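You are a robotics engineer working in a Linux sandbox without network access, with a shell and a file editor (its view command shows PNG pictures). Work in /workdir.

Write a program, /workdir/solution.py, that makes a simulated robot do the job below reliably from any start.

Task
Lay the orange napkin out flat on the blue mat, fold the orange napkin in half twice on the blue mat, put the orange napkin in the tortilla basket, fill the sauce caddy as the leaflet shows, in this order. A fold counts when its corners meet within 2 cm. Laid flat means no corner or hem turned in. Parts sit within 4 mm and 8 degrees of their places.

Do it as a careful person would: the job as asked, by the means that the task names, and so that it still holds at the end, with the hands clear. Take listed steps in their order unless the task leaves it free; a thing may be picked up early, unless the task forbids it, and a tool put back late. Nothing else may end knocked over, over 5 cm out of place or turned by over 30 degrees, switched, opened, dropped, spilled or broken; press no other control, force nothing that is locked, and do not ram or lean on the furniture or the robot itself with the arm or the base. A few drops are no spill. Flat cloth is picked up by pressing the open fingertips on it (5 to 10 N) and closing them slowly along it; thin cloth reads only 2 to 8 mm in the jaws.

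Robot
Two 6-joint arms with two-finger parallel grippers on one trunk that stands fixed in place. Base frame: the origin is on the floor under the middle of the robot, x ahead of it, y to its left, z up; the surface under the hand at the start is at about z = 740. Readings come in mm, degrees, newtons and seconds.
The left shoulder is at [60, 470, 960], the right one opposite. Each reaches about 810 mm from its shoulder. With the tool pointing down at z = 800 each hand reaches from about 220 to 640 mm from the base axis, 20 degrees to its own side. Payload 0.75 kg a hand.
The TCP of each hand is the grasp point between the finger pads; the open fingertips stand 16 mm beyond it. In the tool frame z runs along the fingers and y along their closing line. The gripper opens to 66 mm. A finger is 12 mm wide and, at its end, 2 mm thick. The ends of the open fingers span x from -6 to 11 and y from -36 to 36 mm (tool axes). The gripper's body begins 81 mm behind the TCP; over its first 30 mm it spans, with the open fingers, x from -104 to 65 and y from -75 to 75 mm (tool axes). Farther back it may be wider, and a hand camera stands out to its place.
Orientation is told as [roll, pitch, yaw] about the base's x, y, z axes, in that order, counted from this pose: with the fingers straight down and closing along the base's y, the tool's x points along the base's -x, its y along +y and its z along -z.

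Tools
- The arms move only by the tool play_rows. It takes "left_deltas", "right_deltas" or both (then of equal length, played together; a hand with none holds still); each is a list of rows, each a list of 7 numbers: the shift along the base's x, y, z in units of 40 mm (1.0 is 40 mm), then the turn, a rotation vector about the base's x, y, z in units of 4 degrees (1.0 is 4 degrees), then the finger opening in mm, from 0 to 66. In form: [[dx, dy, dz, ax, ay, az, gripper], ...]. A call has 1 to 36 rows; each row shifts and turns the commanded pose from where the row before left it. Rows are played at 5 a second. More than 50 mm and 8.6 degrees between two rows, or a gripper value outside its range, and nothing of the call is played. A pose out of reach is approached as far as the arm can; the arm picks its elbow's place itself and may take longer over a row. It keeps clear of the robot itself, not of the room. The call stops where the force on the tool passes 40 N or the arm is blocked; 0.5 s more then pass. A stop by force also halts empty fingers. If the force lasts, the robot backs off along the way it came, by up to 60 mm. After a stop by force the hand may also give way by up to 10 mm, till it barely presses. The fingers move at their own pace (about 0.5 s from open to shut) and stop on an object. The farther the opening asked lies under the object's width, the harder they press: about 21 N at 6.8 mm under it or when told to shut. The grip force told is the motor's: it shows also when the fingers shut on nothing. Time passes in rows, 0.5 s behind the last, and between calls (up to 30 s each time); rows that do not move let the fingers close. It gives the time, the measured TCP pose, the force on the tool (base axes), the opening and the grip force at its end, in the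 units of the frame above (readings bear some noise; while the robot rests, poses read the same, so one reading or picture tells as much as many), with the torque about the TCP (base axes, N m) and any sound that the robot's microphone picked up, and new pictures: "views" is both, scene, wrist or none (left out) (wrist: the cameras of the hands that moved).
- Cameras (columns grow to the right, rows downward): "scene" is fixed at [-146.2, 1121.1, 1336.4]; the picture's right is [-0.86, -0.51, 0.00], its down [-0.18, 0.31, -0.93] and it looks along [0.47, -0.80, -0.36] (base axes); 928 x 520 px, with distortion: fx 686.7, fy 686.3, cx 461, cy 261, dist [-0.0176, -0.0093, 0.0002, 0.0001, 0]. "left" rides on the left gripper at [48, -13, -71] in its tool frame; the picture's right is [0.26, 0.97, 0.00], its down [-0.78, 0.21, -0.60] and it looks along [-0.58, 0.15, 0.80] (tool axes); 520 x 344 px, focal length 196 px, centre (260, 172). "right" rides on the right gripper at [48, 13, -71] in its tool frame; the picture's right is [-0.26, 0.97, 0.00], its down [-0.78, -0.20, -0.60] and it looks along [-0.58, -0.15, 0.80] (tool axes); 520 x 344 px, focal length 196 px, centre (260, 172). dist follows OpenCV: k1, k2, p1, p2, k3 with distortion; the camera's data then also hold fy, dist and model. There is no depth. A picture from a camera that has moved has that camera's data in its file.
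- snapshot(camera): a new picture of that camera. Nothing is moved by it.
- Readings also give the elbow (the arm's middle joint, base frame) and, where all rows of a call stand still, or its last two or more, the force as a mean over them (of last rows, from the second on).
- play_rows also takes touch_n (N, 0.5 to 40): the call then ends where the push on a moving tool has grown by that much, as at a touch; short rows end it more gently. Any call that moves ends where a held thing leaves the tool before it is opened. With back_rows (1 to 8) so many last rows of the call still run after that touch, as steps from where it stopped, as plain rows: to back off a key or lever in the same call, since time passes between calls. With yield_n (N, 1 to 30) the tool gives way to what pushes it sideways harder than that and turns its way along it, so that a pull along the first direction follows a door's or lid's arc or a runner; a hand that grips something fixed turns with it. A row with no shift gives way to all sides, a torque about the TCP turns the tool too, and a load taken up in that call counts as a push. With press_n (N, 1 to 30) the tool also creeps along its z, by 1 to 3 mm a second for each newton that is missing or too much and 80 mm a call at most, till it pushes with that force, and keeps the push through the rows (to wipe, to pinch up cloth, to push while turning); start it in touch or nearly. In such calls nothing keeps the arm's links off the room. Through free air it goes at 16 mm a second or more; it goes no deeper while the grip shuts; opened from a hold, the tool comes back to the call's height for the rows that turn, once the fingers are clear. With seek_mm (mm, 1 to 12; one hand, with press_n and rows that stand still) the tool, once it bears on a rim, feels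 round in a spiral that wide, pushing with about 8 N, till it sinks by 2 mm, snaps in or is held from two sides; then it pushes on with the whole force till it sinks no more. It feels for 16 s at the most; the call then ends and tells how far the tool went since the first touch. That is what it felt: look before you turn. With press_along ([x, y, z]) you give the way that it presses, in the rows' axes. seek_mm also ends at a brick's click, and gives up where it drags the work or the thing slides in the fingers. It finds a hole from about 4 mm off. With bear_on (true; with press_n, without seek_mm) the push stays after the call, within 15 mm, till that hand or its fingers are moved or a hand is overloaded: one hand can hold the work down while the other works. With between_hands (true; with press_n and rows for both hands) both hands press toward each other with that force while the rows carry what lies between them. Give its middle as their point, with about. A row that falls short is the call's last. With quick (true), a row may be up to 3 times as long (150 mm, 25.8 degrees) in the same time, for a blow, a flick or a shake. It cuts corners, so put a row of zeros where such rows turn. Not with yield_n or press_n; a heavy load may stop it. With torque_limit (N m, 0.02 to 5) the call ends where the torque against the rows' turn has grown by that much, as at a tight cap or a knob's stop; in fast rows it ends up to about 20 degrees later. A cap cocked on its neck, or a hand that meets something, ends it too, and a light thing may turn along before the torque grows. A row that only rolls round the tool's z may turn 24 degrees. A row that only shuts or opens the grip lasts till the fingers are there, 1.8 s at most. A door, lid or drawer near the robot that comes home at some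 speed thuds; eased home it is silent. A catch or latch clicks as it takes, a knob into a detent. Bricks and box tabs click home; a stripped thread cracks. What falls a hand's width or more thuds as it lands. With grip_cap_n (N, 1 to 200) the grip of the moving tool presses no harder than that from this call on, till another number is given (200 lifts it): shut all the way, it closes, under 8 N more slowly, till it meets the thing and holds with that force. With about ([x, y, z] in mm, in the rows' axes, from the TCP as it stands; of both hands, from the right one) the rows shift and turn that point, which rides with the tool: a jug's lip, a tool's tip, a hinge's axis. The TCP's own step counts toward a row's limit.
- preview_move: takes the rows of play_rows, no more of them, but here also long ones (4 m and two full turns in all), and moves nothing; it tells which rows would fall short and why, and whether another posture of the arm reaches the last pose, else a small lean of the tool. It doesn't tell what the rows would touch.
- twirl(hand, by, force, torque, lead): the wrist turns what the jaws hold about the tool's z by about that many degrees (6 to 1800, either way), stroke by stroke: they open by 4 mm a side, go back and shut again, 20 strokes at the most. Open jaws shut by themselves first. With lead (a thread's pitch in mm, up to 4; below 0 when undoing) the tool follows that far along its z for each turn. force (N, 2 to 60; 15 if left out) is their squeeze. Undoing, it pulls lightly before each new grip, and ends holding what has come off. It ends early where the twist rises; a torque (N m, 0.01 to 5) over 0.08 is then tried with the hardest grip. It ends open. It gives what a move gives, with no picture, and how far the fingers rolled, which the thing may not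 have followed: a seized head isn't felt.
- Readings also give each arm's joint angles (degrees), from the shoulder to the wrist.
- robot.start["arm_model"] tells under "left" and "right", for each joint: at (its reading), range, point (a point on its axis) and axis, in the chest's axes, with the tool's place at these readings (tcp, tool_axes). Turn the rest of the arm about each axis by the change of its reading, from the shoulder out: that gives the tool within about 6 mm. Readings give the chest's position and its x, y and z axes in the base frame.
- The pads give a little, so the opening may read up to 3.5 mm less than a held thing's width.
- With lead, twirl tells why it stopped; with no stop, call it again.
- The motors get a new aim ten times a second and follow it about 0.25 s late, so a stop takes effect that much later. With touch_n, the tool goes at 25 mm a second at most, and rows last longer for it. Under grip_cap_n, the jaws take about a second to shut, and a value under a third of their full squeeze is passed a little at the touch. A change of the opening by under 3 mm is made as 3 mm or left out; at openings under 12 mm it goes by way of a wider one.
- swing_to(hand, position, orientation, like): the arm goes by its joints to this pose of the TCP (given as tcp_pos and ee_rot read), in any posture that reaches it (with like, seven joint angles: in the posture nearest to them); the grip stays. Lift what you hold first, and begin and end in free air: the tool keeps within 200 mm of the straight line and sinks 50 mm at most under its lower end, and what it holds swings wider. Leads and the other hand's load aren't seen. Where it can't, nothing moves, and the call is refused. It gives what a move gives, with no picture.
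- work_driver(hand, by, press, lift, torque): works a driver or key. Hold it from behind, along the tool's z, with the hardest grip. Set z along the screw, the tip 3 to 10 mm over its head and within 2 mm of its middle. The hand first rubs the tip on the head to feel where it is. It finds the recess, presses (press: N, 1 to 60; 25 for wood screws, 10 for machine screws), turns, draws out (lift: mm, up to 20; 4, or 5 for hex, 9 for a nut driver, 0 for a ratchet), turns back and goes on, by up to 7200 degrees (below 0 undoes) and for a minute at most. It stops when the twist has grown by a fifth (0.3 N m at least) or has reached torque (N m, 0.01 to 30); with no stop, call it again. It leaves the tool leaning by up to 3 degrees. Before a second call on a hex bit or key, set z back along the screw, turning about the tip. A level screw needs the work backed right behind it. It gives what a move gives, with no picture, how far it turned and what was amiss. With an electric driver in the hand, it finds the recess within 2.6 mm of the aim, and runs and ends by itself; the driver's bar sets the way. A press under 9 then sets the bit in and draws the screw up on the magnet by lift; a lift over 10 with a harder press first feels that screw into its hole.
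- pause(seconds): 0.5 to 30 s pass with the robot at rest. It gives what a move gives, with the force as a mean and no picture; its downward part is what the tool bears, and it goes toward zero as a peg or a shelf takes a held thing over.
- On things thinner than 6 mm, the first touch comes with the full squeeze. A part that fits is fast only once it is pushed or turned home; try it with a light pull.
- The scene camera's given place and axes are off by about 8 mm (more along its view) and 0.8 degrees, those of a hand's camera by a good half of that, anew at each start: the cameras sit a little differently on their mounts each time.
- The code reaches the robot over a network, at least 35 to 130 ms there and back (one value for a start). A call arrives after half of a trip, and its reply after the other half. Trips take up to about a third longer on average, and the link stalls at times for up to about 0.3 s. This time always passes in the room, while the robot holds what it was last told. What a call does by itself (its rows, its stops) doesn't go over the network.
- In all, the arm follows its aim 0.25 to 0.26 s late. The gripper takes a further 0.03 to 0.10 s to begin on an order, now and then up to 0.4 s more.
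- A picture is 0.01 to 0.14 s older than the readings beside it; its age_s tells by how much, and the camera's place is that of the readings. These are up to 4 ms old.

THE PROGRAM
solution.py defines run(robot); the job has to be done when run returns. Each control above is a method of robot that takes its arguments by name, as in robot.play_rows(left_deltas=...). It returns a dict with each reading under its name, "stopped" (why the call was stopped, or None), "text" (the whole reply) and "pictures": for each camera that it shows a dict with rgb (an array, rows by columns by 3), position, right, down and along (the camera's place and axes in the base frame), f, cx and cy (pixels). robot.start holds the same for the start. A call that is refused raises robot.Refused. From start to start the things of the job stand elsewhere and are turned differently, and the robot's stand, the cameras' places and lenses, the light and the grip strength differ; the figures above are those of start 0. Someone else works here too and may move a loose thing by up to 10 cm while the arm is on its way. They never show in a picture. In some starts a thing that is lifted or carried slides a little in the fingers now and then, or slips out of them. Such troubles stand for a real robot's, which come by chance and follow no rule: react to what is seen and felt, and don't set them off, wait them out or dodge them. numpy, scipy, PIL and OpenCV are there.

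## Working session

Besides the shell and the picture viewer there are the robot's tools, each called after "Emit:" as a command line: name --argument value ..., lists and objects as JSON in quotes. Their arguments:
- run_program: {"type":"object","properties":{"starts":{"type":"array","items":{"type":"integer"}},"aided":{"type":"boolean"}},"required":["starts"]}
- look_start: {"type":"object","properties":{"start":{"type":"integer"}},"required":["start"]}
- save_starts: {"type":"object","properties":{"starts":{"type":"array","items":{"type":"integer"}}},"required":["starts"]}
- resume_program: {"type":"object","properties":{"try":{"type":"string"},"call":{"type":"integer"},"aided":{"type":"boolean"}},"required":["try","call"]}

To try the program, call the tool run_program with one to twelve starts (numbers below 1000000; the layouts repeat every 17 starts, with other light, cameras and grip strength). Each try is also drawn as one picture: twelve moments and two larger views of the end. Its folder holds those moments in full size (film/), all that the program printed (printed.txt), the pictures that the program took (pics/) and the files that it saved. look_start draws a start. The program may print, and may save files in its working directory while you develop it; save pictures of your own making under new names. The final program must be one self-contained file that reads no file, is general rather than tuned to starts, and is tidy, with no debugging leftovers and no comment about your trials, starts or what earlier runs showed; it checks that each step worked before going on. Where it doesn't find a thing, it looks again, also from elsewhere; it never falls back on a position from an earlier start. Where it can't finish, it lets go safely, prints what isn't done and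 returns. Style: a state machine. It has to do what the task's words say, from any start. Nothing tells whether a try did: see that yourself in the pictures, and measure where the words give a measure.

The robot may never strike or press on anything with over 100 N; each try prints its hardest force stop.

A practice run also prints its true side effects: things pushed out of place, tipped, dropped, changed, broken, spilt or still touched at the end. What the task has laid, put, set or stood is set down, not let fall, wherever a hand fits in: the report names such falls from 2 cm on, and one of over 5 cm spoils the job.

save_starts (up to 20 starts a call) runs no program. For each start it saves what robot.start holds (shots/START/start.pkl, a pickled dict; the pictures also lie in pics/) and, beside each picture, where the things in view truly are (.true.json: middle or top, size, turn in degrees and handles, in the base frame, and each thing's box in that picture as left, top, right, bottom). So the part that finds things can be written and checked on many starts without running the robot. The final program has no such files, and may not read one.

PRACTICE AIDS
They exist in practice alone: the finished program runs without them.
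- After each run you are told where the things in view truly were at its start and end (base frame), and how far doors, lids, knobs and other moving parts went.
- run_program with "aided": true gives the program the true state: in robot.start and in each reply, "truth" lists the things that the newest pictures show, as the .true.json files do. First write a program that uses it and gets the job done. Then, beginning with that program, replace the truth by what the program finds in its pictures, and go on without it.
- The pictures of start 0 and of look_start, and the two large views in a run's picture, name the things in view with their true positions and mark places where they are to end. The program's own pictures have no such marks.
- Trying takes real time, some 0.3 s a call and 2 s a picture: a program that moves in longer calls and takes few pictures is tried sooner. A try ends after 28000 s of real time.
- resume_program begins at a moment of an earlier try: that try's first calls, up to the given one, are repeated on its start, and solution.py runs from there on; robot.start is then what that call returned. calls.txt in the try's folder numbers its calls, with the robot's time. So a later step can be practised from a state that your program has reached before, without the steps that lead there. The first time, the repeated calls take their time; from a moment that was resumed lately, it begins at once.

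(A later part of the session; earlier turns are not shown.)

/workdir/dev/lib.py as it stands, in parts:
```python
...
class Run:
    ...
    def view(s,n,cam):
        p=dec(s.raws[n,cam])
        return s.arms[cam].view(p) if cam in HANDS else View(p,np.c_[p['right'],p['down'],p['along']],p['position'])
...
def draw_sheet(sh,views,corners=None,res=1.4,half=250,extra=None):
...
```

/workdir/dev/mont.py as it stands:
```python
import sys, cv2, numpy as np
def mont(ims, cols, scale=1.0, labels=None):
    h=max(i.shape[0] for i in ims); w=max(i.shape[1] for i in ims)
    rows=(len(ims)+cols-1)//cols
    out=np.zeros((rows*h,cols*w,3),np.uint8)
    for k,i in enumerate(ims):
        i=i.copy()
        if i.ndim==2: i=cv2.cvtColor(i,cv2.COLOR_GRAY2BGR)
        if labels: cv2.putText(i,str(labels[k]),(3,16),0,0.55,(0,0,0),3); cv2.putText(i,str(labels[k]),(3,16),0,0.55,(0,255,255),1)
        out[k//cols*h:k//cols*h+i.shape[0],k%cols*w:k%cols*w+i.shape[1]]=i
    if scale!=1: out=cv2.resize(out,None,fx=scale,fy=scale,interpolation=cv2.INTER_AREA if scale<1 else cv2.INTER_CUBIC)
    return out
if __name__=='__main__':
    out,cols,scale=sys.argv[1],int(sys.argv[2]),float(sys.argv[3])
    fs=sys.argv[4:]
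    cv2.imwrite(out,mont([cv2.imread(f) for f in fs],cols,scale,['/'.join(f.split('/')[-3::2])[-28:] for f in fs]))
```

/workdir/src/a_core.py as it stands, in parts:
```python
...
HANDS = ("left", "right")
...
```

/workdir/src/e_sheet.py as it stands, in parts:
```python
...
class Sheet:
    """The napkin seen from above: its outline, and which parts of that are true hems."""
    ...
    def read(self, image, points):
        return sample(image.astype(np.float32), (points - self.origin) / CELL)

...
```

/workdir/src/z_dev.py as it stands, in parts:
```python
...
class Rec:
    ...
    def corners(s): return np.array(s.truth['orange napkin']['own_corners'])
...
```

Emit:
run_program --starts '[0,1,2,3,4,5,6,7,8,9,10,11]' --aided true

```text
start 0: the program ran to its end; ended at 166 s after 58 calls; force stops 0; side effects: none; picture: runs/005_start0/film.png
truly, at the start (base frame, mm): orange napkin middle [616.0, 375.0, 756.0], its own corners [[530.0, 439.0, 758.0], [594.0, 327.0, 742.0], [627.0, 339.0, 783.0], [661.0, 456.0, 741.0]], 29% lying open; blue mat top [435.0, -25.0, 742.0], turned -90.0 degrees; tortilla basket top [364.0, 324.0, 745.0], turned -99.0 degrees; sauce caddy middle [503.0, -440.0, 770.0], turned -93.0 degrees; red sauce bottle middle [370.0, -510.0, 801.0], turned -91.0 degrees; green sauce bottle middle [376.0, -275.0, 801.0], turned -39.0 degrees; yellow sauce bottle middle [331.0, -442.0, 801.0], turned -48.0 degrees; salt shaker middle [441.0, -279.0, 774.0], turned 178.0 degrees; pepper shaker middle [265.0, -353.0, 774.0], turned -121.0 degrees; chili shaker middle [279.0, -272.0, 774.0], turned -51.0 degrees; tortilla basket middle [364.0, 324.0, 757.0], turned -99.0 degrees
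truly, at the end (base frame, mm): orange napkin middle [359.0, -2.0, 745.0], its own corners [[246.0, -134.0, 755.0], [508.0, -120.0, 743.0], [496.0, 143.0, 749.0], [262.0, 123.0, 757.0]], 74% lying open; blue mat top [435.0, -25.0, 742.0], turned -90.0 degrees; tortilla basket top [364.0, 324.0, 745.0], turned -99.0 degrees; sauce caddy middle [503.0, -440.0, 770.0], turned -93.0 degrees; red sauce bottle middle [370.0, -510.0, 801.0], turned -91.0 degrees; green sauce bottle middle [376.0, -275.0, 801.0], turned -39.0 degrees; yellow sauce bottle middle [331.0, -442.0, 801.0], turned -48.0 degrees; salt shaker middle [441.0, -279.0, 774.0], turned 178.0 degrees; pepper shaker middle [265.0, -353.0, 774.0], turned -121.0 degrees; chili shaker middle [279.0, -272.0, 774.0], turned -51.0 degrees; tortilla basket middle [364.0, 324.0, 757.0], turned -99.0 degrees; sauce caddy leaflet middle [753.0, -126.0, 873.0], turned -99.0 degrees

start 1: the program ran to its end; ended at 118 s after 43 calls; force stops 0; side effects: none; picture: runs/005_start1/film.png
truly, at the start (base frame, mm): orange napkin middle [632.0, 350.0, 757.0], its own corners [[578.0, 420.0, 750.0], [616.0, 300.0, 742.0], [625.0, 305.0, 773.0], [661.0, 452.0, 741.0]], 29% lying open; blue mat top [435.0, -25.0, 742.0], turned -90.0 degrees; tortilla basket top [371.0, 336.0, 745.0], turned -105.0 degrees; sauce caddy middle [524.0, -326.0, 770.0], turned 4.0 degrees; red sauce bottle middle [431.0, -456.0, 801.0], turned -97.0 degrees; green sauce bottle middle [525.0, -538.0, 801.0], turned -116.0 degrees; yellow sauce bottle middle [304.0, -421.0, 801.0], turned -2.0 degrees; salt shaker middle [319.0, -536.0, 774.0], turned -150.0 degrees; pepper shaker middle [358.0, -344.0, 774.0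], turned -111.0 degrees; chili shaker middle [305.0, -280.0, 774.0], turned 34.0 degrees; tortilla basket middle [371.0, 336.0, 757.0], turned -105.0 degrees
truly, at the end (base frame, mm): orange napkin middle [476.0, -34.0, 746.0], its own corners [[481.0, -123.0, 763.0], [391.0, -199.0, 743.0], [314.0, 57.0, 753.0], [542.0, 150.0, 750.0]], 67% lying open; blue mat top [435.0, -25.0, 742.0], turned -90.0 degrees; tortilla basket top [371.0, 336.0, 745.0], turned -105.0 degrees; sauce caddy middle [524.0, -326.0, 770.0], turned 4.0 degrees; red sauce bottle middle [431.0, -456.0, 801.0], turned -97.0 degrees; green sauce bottle middle [525.0, -538.0, 801.0], turned -116.0 degrees; yellow sauce bottle middle [304.0, -421.0, 801.0], turned -2.0 degrees; salt shaker middle [319.0, -536.0, 774.0], turned -150.0 degrees; pepper shaker middle [358.0, -344.0, 774.0], turned -111.0 degrees; chili shaker middle [305.0, -280.0, 774.0], turned 34.0 degrees; tortilla basket middle [371.0, 336.0, 757.0], turned -105.0 degrees; sauce caddy leaflet middle [766.0, -216.0, 873.0], turned -89.0 degrees

start 2: the program crashed; ended at 15 s after 6 calls; force stops 0; side effects: none; picture: runs/005_start2/film.png
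truly, at the start (base frame, mm): orange napkin middle [658.0, 301.0, 759.0], its own corners [[594.0, 377.0, 741.0], [626.0, 243.0, 742.0], [650.0, 278.0, 783.0], [682.0, 394.0, 741.0]], 28% lying open; blue mat top [435.0, -25.0, 742.0], turned -90.0 degrees; tortilla basket top [391.0, 338.0, 745.0], turned -95.0 degrees; sauce caddy middle [577.0, -348.0, 770.0], turned 163.0 degrees; red sauce bottle middle [299.0, -459.0, 801.0], turned -44.0 degrees; green sauce bottle middle [379.0, -415.0, 801.0], turned 96.0 degrees; yellow sauce bottle middle [410.0, -481.0, 801.0], turned 113.0 degrees; salt shaker middle [354.0, -280.0, 774.0], turned 141.0 degrees; pepper shaker middle [391.0, -574.0, 774.0], turned -77.0 degrees; chili shaker middle [345.0, -347.0, 774.0], turned -110.0 degrees; tortilla basket middle [391.0, 338.0, 757.0], turned -95.0 degrees
truly, at the end (base frame, mm): orange napkin middle [658.0, 301.0, 759.0], its own corners [[594.0, 377.0, 741.0], [626.0, 243.0, 742.0], [650.0, 278.0, 783.0], [682.0, 394.0, 741.0]], 28% lying open; blue mat top [435.0, -25.0, 742.0], turned -90.0 degrees; tortilla basket top [391.0, 338.0, 745.0], turned -95.0 degrees; sauce caddy middle [577.0, -348.0, 770.0], turned 163.0 degrees; red sauce bottle middle [299.0, -459.0, 801.0], turned -44.0 degrees; green sauce bottle middle [379.0, -415.0, 801.0], turned 96.0 degrees; yellow sauce bottle middle [410.0, -481.0, 801.0], turned 113.0 degrees; salt shaker middle [354.0, -280.0, 774.0], turned 141.0 degrees; pepper shaker middle [391.0, -574.0, 774.0], turned -77.0 degrees; chili shaker middle [345.0, -347.0, 774.0], turned -110.0 degrees; tortilla basket middle [391.0, 338.0, 757.0], turned -95.0 degrees; sauce caddy leaflet middle [802.0, -230.0, 873.0],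 turned -90.0 degrees
Traceback (most recent call last):
  File "solution.py", line 934, in run
    V=rig.look({'left':rig.leaning('left',[560,350,930],-10,-5,OPEN),'right':rig.leaning('right',[330,-250,1000],50,10)})
  File "solution.py", line 507, in look
    self.move(ways, rest=2, views="wrist")
    ~~~~~~~~~^^^^^^^^^^^^^^^^^^^^^^^^^^^^^
  File "solution.py", line 841, in move
    ga=min(ga,room.apart(*B)); gr=min(gr,room.gap(B[0]),room.gap(B[1]))
                                         ~~~~~~~~^^^^^^
  File "solution.py", line 556, in gap
    leaflet = np.maximum(0.93 * (self.mat[0] + MAT_HALF[0] + 5 + 0.4 * (z - TABLE_Z) - x),
                                 ~~~~~~~~^^^
TypeError: 'NoneType' object is not subscriptable

start 3: the program ran to its end; ended at 141 s after 49 calls; force stops 0; side effects: none; picture: runs/005_start3/film.png
truly, at the start (base frame, mm): orange napkin middle [608.0, 341.0, 755.0], its own corners [[545.0, 407.0, 753.0], [573.0, 300.0, 742.0], [632.0, 326.0, 776.0], [664.0, 443.0, 741.0]], 30% lying open; blue mat top [435.0, -25.0, 742.0], turned -90.0 degrees; tortilla basket top [381.0, 372.0, 745.0], turned -80.0 degrees; sauce caddy middle [553.0, -352.0, 770.0], turned 159.0 degrees; red sauce bottle middle [340.0, -475.0, 801.0], turned 148.0 degrees; green sauce bottle middle [444.0, -530.0, 801.0], turned -116.0 degrees; yellow sauce bottle middle [399.0, -369.0, 801.0], turned -98.0 degrees; salt shaker middle [322.0, -407.0, 774.0], turned -176.0 degrees; pepper shaker middle [357.0, -552.0, 774.0], turned -170.0 degrees; chili shaker middle [324.0, -325.0, 774.0], turned -133.0 degrees; tortilla basket middle [381.0, 372.0, 757.0], turned -80.0 degrees
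truly, at the end (base frame, mm): orange napkin middle [440.0, 9.0, 745.0], its own corners [[543.0, 146.0, 756.0], [547.0, -138.0, 764.0], [289.0, -130.0, 750.0], [312.0, 159.0, 749.0]], 86% lying open; blue mat top [435.0, -25.0, 742.0], turned -90.0 degrees; tortilla basket top [381.0, 372.0, 745.0], turned -80.0 degrees; sauce caddy middle [553.0, -352.0, 770.0], turned 159.0 degrees; red sauce bottle middle [340.0, -475.0, 801.0], turned 148.0 degrees; green sauce bottle middle [444.0, -530.0, 801.0], turned -116.0 degrees; yellow sauce bottle middle [399.0, -369.0, 801.0], turned -98.0 degrees; salt shaker middle [322.0, -407.0, 774.0], turned -176.0 degrees; pepper shaker middle [357.0, -552.0, 774.0], turned -170.0 degrees; chili shaker middle [324.0, -325.0, 774.0], turned -133.0 degrees; tortilla basket middle [381.0, 372.0, 757.0], turned -80.0 degrees

start 4: the program crashed; ended at 15 s after 6 calls; force stops 0; side effects: none; picture: runs/005_start4/film.png
truly, at the start (base frame, mm): orange napkin middle [628.0, 335.0, 756.0], its own corners [[582.0, 427.0, 751.0], [574.0, 306.0, 741.0], [659.0, 315.0, 768.0], [690.0, 407.0, 741.0]], 29% lying open; blue mat top [435.0, -25.0, 742.0], turned -90.0 degrees; tortilla basket top [395.0, 329.0, 745.0], turned -85.0 degrees; sauce caddy middle [588.0, -372.0, 770.0], turned 93.0 degrees; red sauce bottle middle [245.0, -315.0, 801.0], turned -98.0 degrees; green sauce bottle middle [287.0, -498.0, 801.0], turned 110.0 degrees; yellow sauce bottle middle [373.0, -406.0, 801.0], turned -167.0 degrees; salt shaker middle [387.0, -318.0, 774.0], turned 5.0 degrees; pepper shaker middle [408.0, -506.0, 774.0], turned 126.0 degrees; chili shaker middle [289.0, -431.0, 774.0], turned 150.0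 degrees; sauce caddy leaflet middle [789.0, -250.0, 873.0], turned -86.0 degrees; tortilla basket middle [395.0, 329.0, 757.0], turned -85.0 degrees
truly, at the end (base frame, mm): orange napkin middle [628.0, 335.0, 756.0], its own corners [[582.0, 427.0, 751.0], [574.0, 306.0, 741.0], [659.0, 315.0, 768.0], [690.0, 407.0, 741.0]], 29% lying open; blue mat top [435.0, -25.0, 742.0], turned -90.0 degrees; tortilla basket top [395.0, 329.0, 745.0], turned -85.0 degrees; sauce caddy middle [588.0, -372.0, 770.0], turned 93.0 degrees; red sauce bottle middle [245.0, -315.0, 801.0], turned -98.0 degrees; green sauce bottle middle [287.0, -498.0, 801.0], turned 110.0 degrees; yellow sauce bottle middle [373.0, -406.0, 801.0], turned -167.0 degrees; salt shaker middle [387.0, -318.0, 774.0], turned 5.0 degrees; pepper shaker middle [408.0, -506.0, 774.0], turned 126.0 degrees; chili shaker middle [289.0, -431.0, 774.0], turned 150.0 degrees; tortilla basket middle [395.0, 329.0, 757.0], turned -85.0 degrees; sauce caddy leaflet middle [789.0, -250.0, 873.0], turned -86.0 degrees
Traceback (most recent call last):
  File "solution.py", line 934, in run
    V=rig.look({'left':rig.leaning('left',[560,350,930],-10,-5,OPEN),'right':rig.leaning('right',[330,-250,1000],50,10)})
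  File "solution.py", line 507, in look
    self.move(ways, rest=2, views="wrist")
    ~~~~~~~~~^^^^^^^^^^^^^^^^^^^^^^^^^^^^^
  File "solution.py", line 841, in move
    ga=min(ga,room.apart(*B)); gr=min(gr,room.gap(B[0]),room.gap(B[1]))
                                         ~~~~~~~~^^^^^^
  File "solution.py", line 556, in gap
    leaflet = np.maximum(0.93 * (self.mat[0] + MAT_HALF[0] + 5 + 0.4 * (z - TABLE_Z) - x),
                                 ~~~~~~~~^^^
TypeError: 'NoneType' object is not subscriptable

start 5: the program ran to its end; ended at 171 s after 63 calls; force stops 0; side effects: none; picture: runs/005_start5/film.png
truly, at the start (base frame, mm): orange napkin middle [660.0, 346.0, 754.0], its own corners [[591.0, 413.0, 753.0], [617.0, 298.0, 742.0], [687.0, 347.0, 767.0], [697.0, 459.0, 741.0]], 31% lying open; blue mat top [435.0, -25.0, 742.0], turned -90.0 degrees; tortilla basket top [377.0, 340.0, 745.0], turned -77.0 degrees; sauce caddy middle [558.0, -382.0, 770.0], turned -143.0 degrees; red sauce bottle middle [395.0, -304.0, 801.0], turned -168.0 degrees; green sauce bottle middle [258.0, -438.0, 801.0], turned -55.0 degrees; yellow sauce bottle middle [274.0, -525.0, 801.0], turned -81.0 degrees; salt shaker middle [265.0, -368.0, 774.0], turned -20.0 degrees; pepper shaker middle [398.0, -387.0, 774.0], turned 160.0 degrees; chili shaker middle [303.0, -277.0, 774.0], turned -26.0 degrees; tortilla basket middle [377.0, 340.0, 757.0], turned -77.0 degrees
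truly, at the end (base frame, mm): orange napkin middle [489.0, -9.0, 750.0], its own corners [[512.0, -191.0, 756.0], [414.0, -43.0, 770.0], [558.0, 184.0, 759.0], [364.0, 27.0, 753.0]], 48% lying open; blue mat top [435.0, -25.0, 742.0], turned -90.0 degrees; tortilla basket top [377.0, 340.0, 745.0], turned -77.0 degrees; sauce caddy middle [558.0, -382.0, 770.0], turned -143.0 degrees; red sauce bottle middle [395.0, -304.0, 801.0], turned -168.0 degrees; green sauce bottle middle [258.0, -438.0, 801.0], turned -55.0 degrees; yellow sauce bottle middle [274.0, -525.0, 801.0], turned -81.0 degrees; salt shaker middle [265.0, -368.0, 774.0], turned -20.0 degrees; pepper shaker middle [398.0, -387.0, 774.0], turned 160.0 degrees; chili shaker middle [303.0, -277.0, 774.0], turned -26.0 degrees; tortilla basket middle [377.0, 340.0, 757.0], turned -77.0 degrees

start 6: the program ran to its end; ended at 155 s after 54 calls; force stops 0; side effects: none; picture: runs/005_start6/film.png
truly, at the start (base frame, mm): orange napkin middle [645.0, 225.0, 755.0], its own corners [[578.0, 315.0, 753.0], [599.0, 180.0, 742.0], [637.0, 208.0, 782.0], [689.0, 306.0, 741.0]], 29% lying open; blue mat top [485.0, -75.0, 742.0], turned -90.0 degrees; tortilla basket top [398.0, 312.0, 745.0], turned -95.0 degrees; sauce caddy middle [629.0, -454.0, 770.0], turned 124.0 degrees; red sauce bottle middle [420.0, -589.0, 801.0], turned -160.0 degrees; green sauce bottle middle [484.0, -305.0, 801.0], turned -82.0 degrees; yellow sauce bottle middle [411.0, -353.0, 801.0], turned 119.0 degrees; salt shaker middle [334.0, -353.0, 774.0], turned 61.0 degrees; pepper shaker middle [440.0, -418.0, 774.0], turned -76.0 degrees; chili shaker middle [363.0, -436.0, 774.0], turned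 -93.0 degrees; tortilla basket middle [398.0, 312.0, 757.0], turned -95.0 degrees
truly, at the end (base frame, mm): orange napkin middle [416.0, 42.0, 756.0], its own corners [[405.0, 0.0, 753.0], [310.0, 35.0, 743.0], [466.0, 13.0, 743.0], [580.0, 76.0, 751.0]], 32% lying open; blue mat top [485.0, -75.0, 742.0], turned -90.0 degrees; tortilla basket top [398.0, 312.0, 745.0], turned -95.0 degrees; sauce caddy middle [629.0, -454.0, 770.0], turned 124.0 degrees; red sauce bottle middle [420.0, -589.0, 801.0], turned -160.0 degrees; green sauce bottle middle [484.0, -305.0, 801.0], turned -82.0 degrees; yellow sauce bottle middle [411.0, -353.0, 801.0], turned 119.0 degrees; salt shaker middle [334.0, -353.0, 774.0], turned 61.0 degrees; pepper shaker middle [440.0, -418.0, 774.0], turned -76.0 degrees; chili shaker middle [363.0, -436.0, 774.0], turned -93.0 degrees; tortilla basket middle [398.0, 312.0, 757.0], turned -95.0 degrees

start 7: the program ran to its end; ended at 146 s after 49 calls; force stops 0; side effects: none; picture: runs/005_start7/film.png
truly, at the start (base frame, mm): orange napkin middle [664.0, 321.0, 757.0], its own corners [[572.0, 371.0, 752.0], [631.0, 256.0, 742.0], [662.0, 281.0, 772.0], [686.0, 397.0, 741.0]], 29% lying open; blue mat top [485.0, -75.0, 742.0], turned -90.0 degrees; tortilla basket top [396.0, 308.0, 745.0], turned -89.0 degrees; sauce caddy middle [626.0, -377.0, 771.0], turned 51.0 degrees; red sauce bottle middle [320.0, -448.0, 801.0], turned -134.0 degrees; green sauce bottle middle [533.0, -607.0, 801.0], turned 72.0 degrees; yellow sauce bottle middle [419.0, -385.0, 801.0], turned -6.0 degrees; salt shaker middle [372.0, -513.0, 774.0], turned -80.0 degrees; pepper shaker middle [424.0, -324.0, 774.0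], turned -47.0 degrees; chili shaker middle [330.0, -320.0, 774.0], turned -116.0 degrees; tortilla basket middle [396.0, 308.0, 757.0], turned -89.0 degrees
truly, at the end (base frame, mm): orange napkin middle [492.0, -51.0, 749.0], its own corners [[586.0, 72.0, 743.0], [615.0, -178.0, 755.0], [350.0, -183.0, 743.0], [386.0, 70.0, 743.0]], 67% lying open; blue mat top [485.0, -75.0, 742.0], turned -90.0 degrees; tortilla basket top [396.0, 308.0, 745.0], turned -89.0 degrees; sauce caddy middle [626.0, -377.0, 771.0], turned 51.0 degrees; red sauce bottle middle [320.0, -448.0, 801.0], turned -134.0 degrees; green sauce bottle middle [533.0, -607.0, 801.0], turned 72.0 degrees; yellow sauce bottle middle [419.0, -385.0, 801.0], turned -6.0 degrees; salt shaker middle [372.0, -513.0, 774.0], turned -80.0 degrees; pepper shaker middle [424.0, -324.0, 774.0], turned -47.0 degrees; chili shaker middle [330.0, -320.0, 774.0], turned -116.0 degrees; tortilla basket middle [396.0, 308.0, 757.0], turned -89.0 degrees

start 8: the program ran to its end; ended at 160 s after 58 calls; force stops 0; side effects: none; picture: runs/005_start8/film.png
truly, at the start (base frame, mm): orange napkin middle [626.0, 364.0, 756.0], its own corners [[557.0, 454.0, 742.0], [585.0, 319.0, 742.0], [622.0, 336.0, 773.0], [665.0, 454.0, 741.0]], 30% lying open; blue mat top [435.0, -25.0, 742.0], turned -90.0 degrees; tortilla basket top [368.0, 312.0, 745.0], turned -91.0 degrees; sauce caddy middle [560.0, -482.0, 770.0], turned -28.0 degrees; red sauce bottle middle [383.0, -451.0, 801.0], turned -119.0 degrees; green sauce bottle middle [457.0, -310.0, 801.0], turned 29.0 degrees; yellow sauce bottle middle [313.0, -526.0, 801.0], turned 104.0 degrees; salt shaker middle [339.0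, -305.0, 774.0], turned -1.0 degrees; pepper shaker middle [377.0, -372.0, 774.0], turned -42.0 degrees; chili shaker middle [278.0, -416.0, 774.0], turned 71.0 degrees; tortilla basket middle [368.0, 312.0, 757.0], turned -91.0 degrees
truly, at the end (base frame, mm): orange napkin middle [398.0, -156.0, 751.0], its own corners [[240.0, -84.0, 757.0], [265.0, -156.0, 747.0], [492.0, -206.0, 744.0], [391.0, -182.0, 744.0]], 38% lying open; blue mat top [435.0, -25.0, 742.0], turned -90.0 degrees; tortilla basket top [473.0, 256.0, 746.0], turned -113.0 degrees; sauce caddy middle [560.0, -482.0, 770.0], turned -28.0 degrees; red sauce bottle middle [383.0, -451.0, 801.0], turned -119.0 degrees; green sauce bottle middle [457.0, -310.0, 801.0], turned 29.0 degrees; yellow sauce bottle middle [313.0, -526.0, 801.0], turned 104.0 degrees; salt shaker middle [339.0, -305.0, 774.0], turned -1.0 degrees; pepper shaker middle [377.0, -372.0, 774.0], turned -42.0 degrees; chili shaker middle [278.0, -416.0, 774.0], turned 71.0 degrees; tortilla basket middle [473.0, 256.0, 759.0], turned -113.0 degrees

start 9: the program ran to its end; ended at 164 s after 54 calls; force stops 0; side effects: none; picture: runs/005_start9/film.png
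truly, at the start (base frame, mm): orange napkin middle [587.0, 296.0, 753.0], its own corners [[525.0, 366.0, 755.0], [542.0, 254.0, 742.0], [633.0, 287.0, 770.0], [664.0, 394.0, 741.0]], 32% lying open; blue mat top [435.0, -25.0, 742.0], turned -90.0 degrees; tortilla basket top [365.0, 345.0, 745.0], turned -99.0 degrees; sauce caddy middle [468.0, -459.0, 770.0], turned -111.0 degrees; red sauce bottle middle [327.0, -444.0, 801.0], turned -94.0 degrees; green sauce bottle middle [504.0, -286.0, 801.0], turned -124.0 degrees; yellow sauce bottle middle [268.0, -276.0, 801.0], turned -46.0 degrees; salt shaker middle [249.0, -380.0, 774.0], turned -177.0 degrees; pepper shaker middle [261.0, -466.0, 774.0], turned 154.0 degrees; chili shaker middle [319.0, -373.0, 774.0], turned -65.0 degrees; tortilla basket middle [365.0, 345.0, 757.0], turned -99.0 degrees
truly, at the end (base frame, mm): orange napkin middle [492.0, -62.0, 751.0], its own corners [[562.0, 118.0, 752.0], [353.0, -53.0, 755.0], [402.0, -172.0, 743.0], [434.0, -70.0, 763.0]], 42% lying open; blue mat top [435.0, -25.0, 742.0], turned -90.0 degrees; tortilla basket top [365.0, 345.0, 745.0], turned -99.0 degrees; sauce caddy middle [468.0, -459.0, 770.0], turned -111.0 degrees; red sauce bottle middle [327.0, -444.0, 801.0], turned -94.0 degrees; green sauce bottle middle [504.0, -286.0, 801.0], turned -124.0 degrees; yellow sauce bottle middle [268.0, -276.0, 801.0], turned -46.0 degrees; salt shaker middle [249.0, -380.0, 774.0], turned -177.0 degrees; pepper shaker middle [261.0, -466.0, 774.0], turned 154.0 degrees; chili shaker middle [319.0, -373.0, 774.0], turned -65.0 degrees; tortilla basket middle [365.0, 345.0, 757.0], turned -99.0 degrees; sauce caddy leaflet middle [752.0, -238.0,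 873.0], turned -105.0 degrees

start 10: the program crashed; ended at 15 s after 6 calls; force stops 0; side effects: none; picture: runs/005_start10/film.png
truly, at the start (base frame, mm): orange napkin middle [626.0, 282.0, 756.0], its own corners [[609.0, 392.0, 742.0], [561.0, 264.0, 742.0], [653.0, 257.0, 768.0], [707.0, 330.0, 741.0]], 31% lying open; blue mat top [435.0, -25.0, 742.0], turned -90.0 degrees; tortilla basket top [374.0, 339.0, 745.0], turned -101.0 degrees; sauce caddy middle [555.0, -408.0, 770.0], turned 6.0 degrees; red sauce bottle middle [336.0, -434.0, 801.0], turned -9.0 degrees; green sauce bottle middle [418.0, -577.0, 801.0], turned -168.0 degrees; yellow sauce bottle middle [394.0, -421.0, 801.0], turned 99.0 degrees; salt shaker middle [277.0, -450.0, 774.0], turned 87.0 degrees; pepper shaker middle [315.0, -328.0, 774.0], turned -46.0 degrees; chili shaker middle [484.0, -298.0, 774.0], turned 98.0 degrees; tortilla basket middle [374.0, 339.0, 757.0], turned -101.0 degrees; sauce caddy leaflet middle [794.0, -191.0, 873.0], turned -88.0 degrees
truly, at the end (base frame, mm): orange napkin middle [626.0, 282.0, 756.0], its own corners [[609.0, 392.0, 742.0], [561.0, 264.0, 742.0], [653.0, 257.0, 768.0], [707.0, 330.0, 741.0]], 31% lying open; blue mat top [435.0, -25.0, 742.0], turned -90.0 degrees; tortilla basket top [374.0, 339.0, 745.0], turned -101.0 degrees; sauce caddy middle [555.0, -408.0, 770.0], turned 6.0 degrees; red sauce bottle middle [336.0, -434.0, 801.0], turned -9.0 degrees; green sauce bottle middle [418.0, -577.0, 801.0], turned -168.0 degrees; yellow sauce bottle middle [394.0, -421.0, 801.0], turned 99.0 degrees; salt shaker middle [277.0, -450.0, 774.0], turned 87.0 degrees; pepper shaker middle [315.0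, -328.0, 774.0], turned -46.0 degrees; chili shaker middle [484.0, -298.0, 774.0], turned 98.0 degrees; tortilla basket middle [374.0, 339.0, 757.0], turned -101.0 degrees; sauce caddy leaflet middle [794.0, -191.0, 873.0], turned -88.0 degrees
Traceback (most recent call last):
  File "solution.py", line 934, in run
    V=rig.look({'left':rig.leaning('left',[560,350,930],-10,-5,OPEN),'right':rig.leaning('right',[330,-250,1000],50,10)})
  File "solution.py", line 507, in look
    self.move(ways, rest=2, views="wrist")
    ~~~~~~~~~^^^^^^^^^^^^^^^^^^^^^^^^^^^^^
  File "solution.py", line 841, in move
    ga=min(ga,room.apart(*B)); gr=min(gr,room.gap(B[0]),room.gap(B[1]))
                                         ~~~~~~~~^^^^^^
  File "solution.py", line 556, in gap
    leaflet = np.maximum(0.93 * (self.mat[0] + MAT_HALF[0] + 5 + 0.4 * (z - TABLE_Z) - x),
                                 ~~~~~~~~^^^
TypeError: 'NoneType' object is not subscriptable

start 11: the program ran to its end; ended at 146 s after 51 calls; force stops 0; side effects: none; picture: runs/005_start11/film.png
truly, at the start (base frame, mm): orange napkin middle [651.0, 311.0, 755.0], its own corners [[594.0, 389.0, 755.0], [611.0, 269.0, 741.0], [699.0, 312.0, 763.0], [711.0, 398.0, 741.0]], 27% lying open; blue mat top [435.0, -25.0, 742.0], turned -90.0 degrees; tortilla basket top [374.0, 365.0, 745.0], turned -81.0 degrees; sauce caddy middle [595.0, -357.0, 770.0], turned -95.0 degrees; red sauce bottle middle [401.0, -395.0, 801.0], turned -176.0 degrees; green sauce bottle middle [366.0, -308.0, 801.0], turned -139.0 degrees; yellow sauce bottle middle [256.0, -374.0, 801.0], turned -155.0 degrees; salt shaker middle [277.0, -299.0, 774.0], turned 17.0 degrees; pepper shaker middle [335.0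, -379.0, 774.0], turned -110.0 degrees; chili shaker middle [433.0, -541.0, 774.0], turned -46.0 degrees
truly, at the end (base frame, mm): orange napkin middle [434.0, -16.0, 745.0], its own corners [[535.0, -147.0, 762.0], [312.0, -172.0, 743.0], [280.0, 119.0, 743.0], [545.0, 131.0, 755.0]], 86% lying open; blue mat top [435.0, -25.0, 742.0], turned -90.0 degrees; tortilla basket top [374.0, 365.0, 745.0], turned -81.0 degrees; sauce caddy middle [595.0, -357.0, 770.0], turned -95.0 degrees; red sauce bottle middle [401.0, -395.0, 801.0], turned -176.0 degrees; green sauce bottle middle [366.0, -308.0, 801.0], turned -139.0 degrees; yellow sauce bottle middle [256.0, -374.0, 801.0], turned -155.0 degrees; salt shaker middle [277.0, -299.0, 774.0], turned 17.0 degrees; pepper shaker middle [335.0, -379.0, 774.0], turned -110.0 degrees; chili shaker middle [433.0, -541.0, 774.0], turned -46.0 degrees; tortilla basket middle [374.0, 365.0, 757.0], turned -81.0 degrees
```

```bash
cd /workdir; cat > dev/show.py <<'E'
exec(open('/workdir/dev/lib.py').read())
def panels(d,res=1.9):
    r=Run(d); ims=[];lab=[]; M=r.marks
    for q,(n,k) in enumerate(M):
        if k['name'] not in('look','heap'): continue
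        ks=[x for x in r.raws if x[0]==n and x[1] in HANDS]; V=[r.view(*x) for x in ks]
        if k['name']=='heap': V=V[:1]; sh=Sheet(V,[640,320],half=200,z=750)
        else: sh=Sheet(V,r.mat)
        nx=M[q+1][1] if q+1<len(M) else {}
        ex=[nx[z] for z in('a','b','xy') if z in nx]
        ims.append(draw_sheet(sh,V,r.corners[n],res=res,extra=ex))
        tt=[m for _,m in M[q+1:q+3] if m['name']=='taut']
        lab.append('%d #%d %.0f%% '%(r.num,n,sh.area/841)+('w%d'%nx['way'] if 'way' in nx else '')+(' s%.0f'%tt[0]['span'] if tt else ''))
    return ims,lab
if __name__=='__main__':
    pre=sys.argv[1]; rows=[panels(f'{pre}_start{s}') for s in sys.argv[2:]]; c=min(8,max(len(i) for i,l in rows)); I=[];Lb=[]
    for i,l in rows:
        p=(-len(i))%c; I+=i+[i[0]*0]*p; Lb+=l+['']*p
    cv2.imwrite('/workdir/tmp/a.png',mont(I,c,1,Lb))
E
python3 dev/show.py 005 0 1 3 5 6; cp tmp/a.png tmp/b.png; python3 dev/show.py 005 7 8 9 11;  grep -c '!!' runs/005*/dev.txt; cut -c1-200 runs/005_start3/dev.txt | sed -n 7,45p
```

```text
runs/005_start0/dev.txt:4
runs/005_start1/dev.txt:2
runs/005_start10/dev.txt:0
runs/005_start11/dev.txt:0
runs/005_start2/dev.txt:0
runs/005_start3/dev.txt:1
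runs/005_start4/dev.txt:0
runs/005_start5/dev.txt:5
runs/005_start6/dev.txt:1
runs/005_start7/dev.txt:3
runs/005_start8/dev.txt:1
runs/005_start9/dev.txt:0
== cal {'mat': [438.1, -26.4, -0.1]}
7 play_ w8 t 19.4   l [563 347 944] [ 3  5 -9] F[-6  1  0] w65.9 r [ 331 -252 1017] [ 2 -8 47] F[4 3 1] w65.9 C [[545,407,753],[573,300,742],[632,326,776],[664,443,741]] 0.3 
== heap {'area': 30.1}
== one {'side': 'left', 'xy': [659.2, 418.9], 'h': 65.3}
8 play_ w6 t 23.2   l [658 417 779] [  1 -15  67] F[ 3 -1  2] w40.0 C [[545,407,753],[573,300,742],[632,326,776],[664,443,741]] 0.3 
9 play_ w5 t 24.4   l [658 419 764] [  0 -14  67] F[2 0 1] w40.0 C [[545,407,753],[573,300,742],[632,326,776],[664,443,741]] 0.3 
10 play_ w24 t 27.8 {'press_n': 6.0, 'press_along': [0, 0, -1]}  l [661 418 761] [ -1 -14  66] F[-2  1  6] w0.0 C [[544,406,753],[573,300,742],[636,326,777],[645,441,747]] 0.29 
11 play_ w15 t 30.1   l [650 420 773] [  2 -14  66] F[ 1 -1 -2] w36.0 C [[544,406,753],[573,300,742],[636,326,777],[649,454,741]] 0.31 
12 play_ w12 t 36.0   l [ 383  142 1056] [ -3  -2 -97] F[-5  5 -4] w65.9 r [ 369 -190 1036] [ 3 -6 97] F[-4 -3 -2] w65.9 C [[544,406,753],[573,300,742],[636,326,777],[649,454,741]] 0.31 
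== look {'area': 0.0}
13 play_ w7 t 39.5   l [560 345 943] [  3   5 -10] F[-7  2  0] w65.9 r [ 327 -244 1016] [ 2 -9 48] F[3 3 2] w65.9 C [[544,406,753],[573,300,742],[636,326,777],[649,454,741]] 0.31 
== heap {'area': 30.9}
== one {'side': 'left', 'xy': [650.4, 430.2], 'h': -90.1}
14 play_ w6 t 43.3   l [650 427 777] [ -1   1 -88] F[ 1 -1  2] w40.0 C [[544,406,753],[573,300,742],[636,326,777],[649,454,741]] 0.31 
15 play_ w5 t 44.6   l [649 428 761] [  0   2 -89] F[3 0 1] w40.0 C [[544,406,753],[573,300,742],[636,326,777],[649,454,741]] 0.31 
16 play_ w24 t 48.0 {'press_n': 6.0, 'press_along': [0, 0, -1]}  l [652 428 758] [  1   2 -89] F[4 0 8] w1.8 C [[544,406,753],[573,300,742],[636,328,778],[653,448,755]] 0.29 
17 play_ w42 t 52.0   l [ 457  144 1175] [  4 -24 -44] F[-6  5 -6] w1.8 C [[462,156,892],[514,76,801],[390,160,906],[445,158,1167]] 0.15 
18 play_ w61 t 57.6   l [560 122 769] [  6 -24 -46] F[ 1 -1  2] w1.8 C [[393,-51,743],[338,-131,746],[351,14,750],[548,134,757]] 0.37 
19 play_ w16 t 59.4   l [555 127 788] [  5 -22 -46] F[ 1 -1 -2] w35.6 C [[393,-51,743],[337,-131,746],[351,14,750],[577,137,745]] 0.38 
20 play_ w6 t 62.6   l [ 384  134 1042] [ -1  -4 -97] F[-1 -1 -3] w65.9 r [ 370 -192 1036] [ 3 -7 97] F[-3 -3 -2] w65.9 C [[393,-51,743],[337,-131,746],[351,14,750],[577,137,745]] 0.38 
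== look {'area': 39.0}
== two {'a': [544.8, 84.7], 'b': [347.2, -111.5], 'hem': 0, 'd': 296.5, 'psi': 45.2, 'way': 1, 'h': [-44.2, 73.6], 'cost': 0.6}
21 play_ w8 t 66.3   l [539  85 787] [  4 -12 -44] F[ 1 -1  1] w35.6 r [ 348 -110  780] [ 1  0 70] F[0 0 1] w36.0 C [[393,-51,743],[337,-131,746],[351,14,750],[577,137,745]] 0.38 
22 play_ w12 t 67.6   l [538  83 761] [  2 -12 -44] F[-6  6  4] w35.6 r [ 346 -110  762] [ 2  0 70] F[0 0 2] w36.0 C [[393,-51,743],[337,-131,745],[351,14,750],[573,130,764]] 0.37 
23 play_ w75 t 76.4 {'press_n': 6.0, 'press_along': [0, 0, -1]}  l [544  82 760] [  2 -12 -44] F[-5  4  7] w1.8 r [ 346 -109  759] [ 2  0 70] F[-2 -2  8] w1.8 C [[397,-49,743],[336,-125,758],[358,22,7
24 play_ w16 t 77.9   l [541  88 847] [  2  -9 -43] F[-1  1 -2] w1.8 r [ 342 -112  856] [ 3  2 70] F[ 0  1 -3] w1.8 C [[419,-40,748],[332,-129,856],[368,21,752],[566,124,799]] 0.3 
25 play_ w18 t 80.6   l [ 328  114 1152] [ 3 -4  3] F[-2  4 -4] w1.8 r [ 320 -126 1146] [  2  -4 117] F[-4 -6 -4] w1.8 C [[306,32,945],[328,-145,1145],[309,23,922],[317,157,1103]] 0.22 
26 play_ w10 t 81.8   l [ 328  120 1149] [ 3 -4  3] F[ 5 -8  5] w1.8 r [ 319 -129 1142] [  3  -4 117] F[5 7 4] w1.8 C [[298,36,943],[328,-148,1141],[308,25,920],[316,163,1100]] 0.23 
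27 play_ w23 t 84.0 {'touch_n': 4}  l [ 326  157 1151] [ 3 -4  3] F[ 4 -6  4] w1.8 r [ 318 -166 1144] [  2  -4 118] F[4 6 4] w1.8 C [[310,39,968],[327,-186,1142],[318,21,957],[312,198,1100]] 0.2 
== taut {'span': 325.5}
28 snaps w3 t None {'camera': 'scene'}  C [[306,39,968],[327,-186,1142],[318,20,956],[312,198,1100]] 0.2 
29 play_ w69 t 89.0   l [551 156 767] [ 0 -2  2] F[-7  4  1] w1.8 r [ 546 -166  766] [  1  -3 116] F[-7 -3  1] w1.8 C [[363,19,746],[553,-184,765],[369,15,743],[516,190,755]] 0.4 
== down {}
30 play_ w17 t 91.0   l [551 165 788] [1 0 2] F[ 0  0 -2] w35.6 r [ 546 -174  790] [  2  -3 116] F[ 0  1 -2] w35.6 C [[363,19,746],[572,-176,751],[369,15,743],[509,190,742]] 0.43 
31 play_ w10 t 95.4   l [ 386  132 1047] [ -2  -4 -97] F[ 4 -3  1] w65.9 r [ 384 -185 1050] [ 0 -5 98] F[4 4 1] w65.9 C [[363,19,746],[572,-176,751],[369,15,743],[509,190,742]] 0.43 
== look {'area': 48.4}
== two {'a': [387.8, 20.3], 'b': [569.0, -154.6], 'hem': 226.0, 'd': 285.6, 'psi': -46.0, 'way': 1, 'h': [1.6, -45.5], 'cost': 1.6}
   !! gap arms 14 room 37
32 play_ w9 t 100.9   l [387  24 785] [ 3 -2  2] F[0 1 2] w35.6 r [ 555 -154  777] [ -2 -23 -47] F[-2 -1  2] w35.6 C [[363,19,746],[572,-176,751],[369,15,743],[509,190,742]] 0.43 
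```

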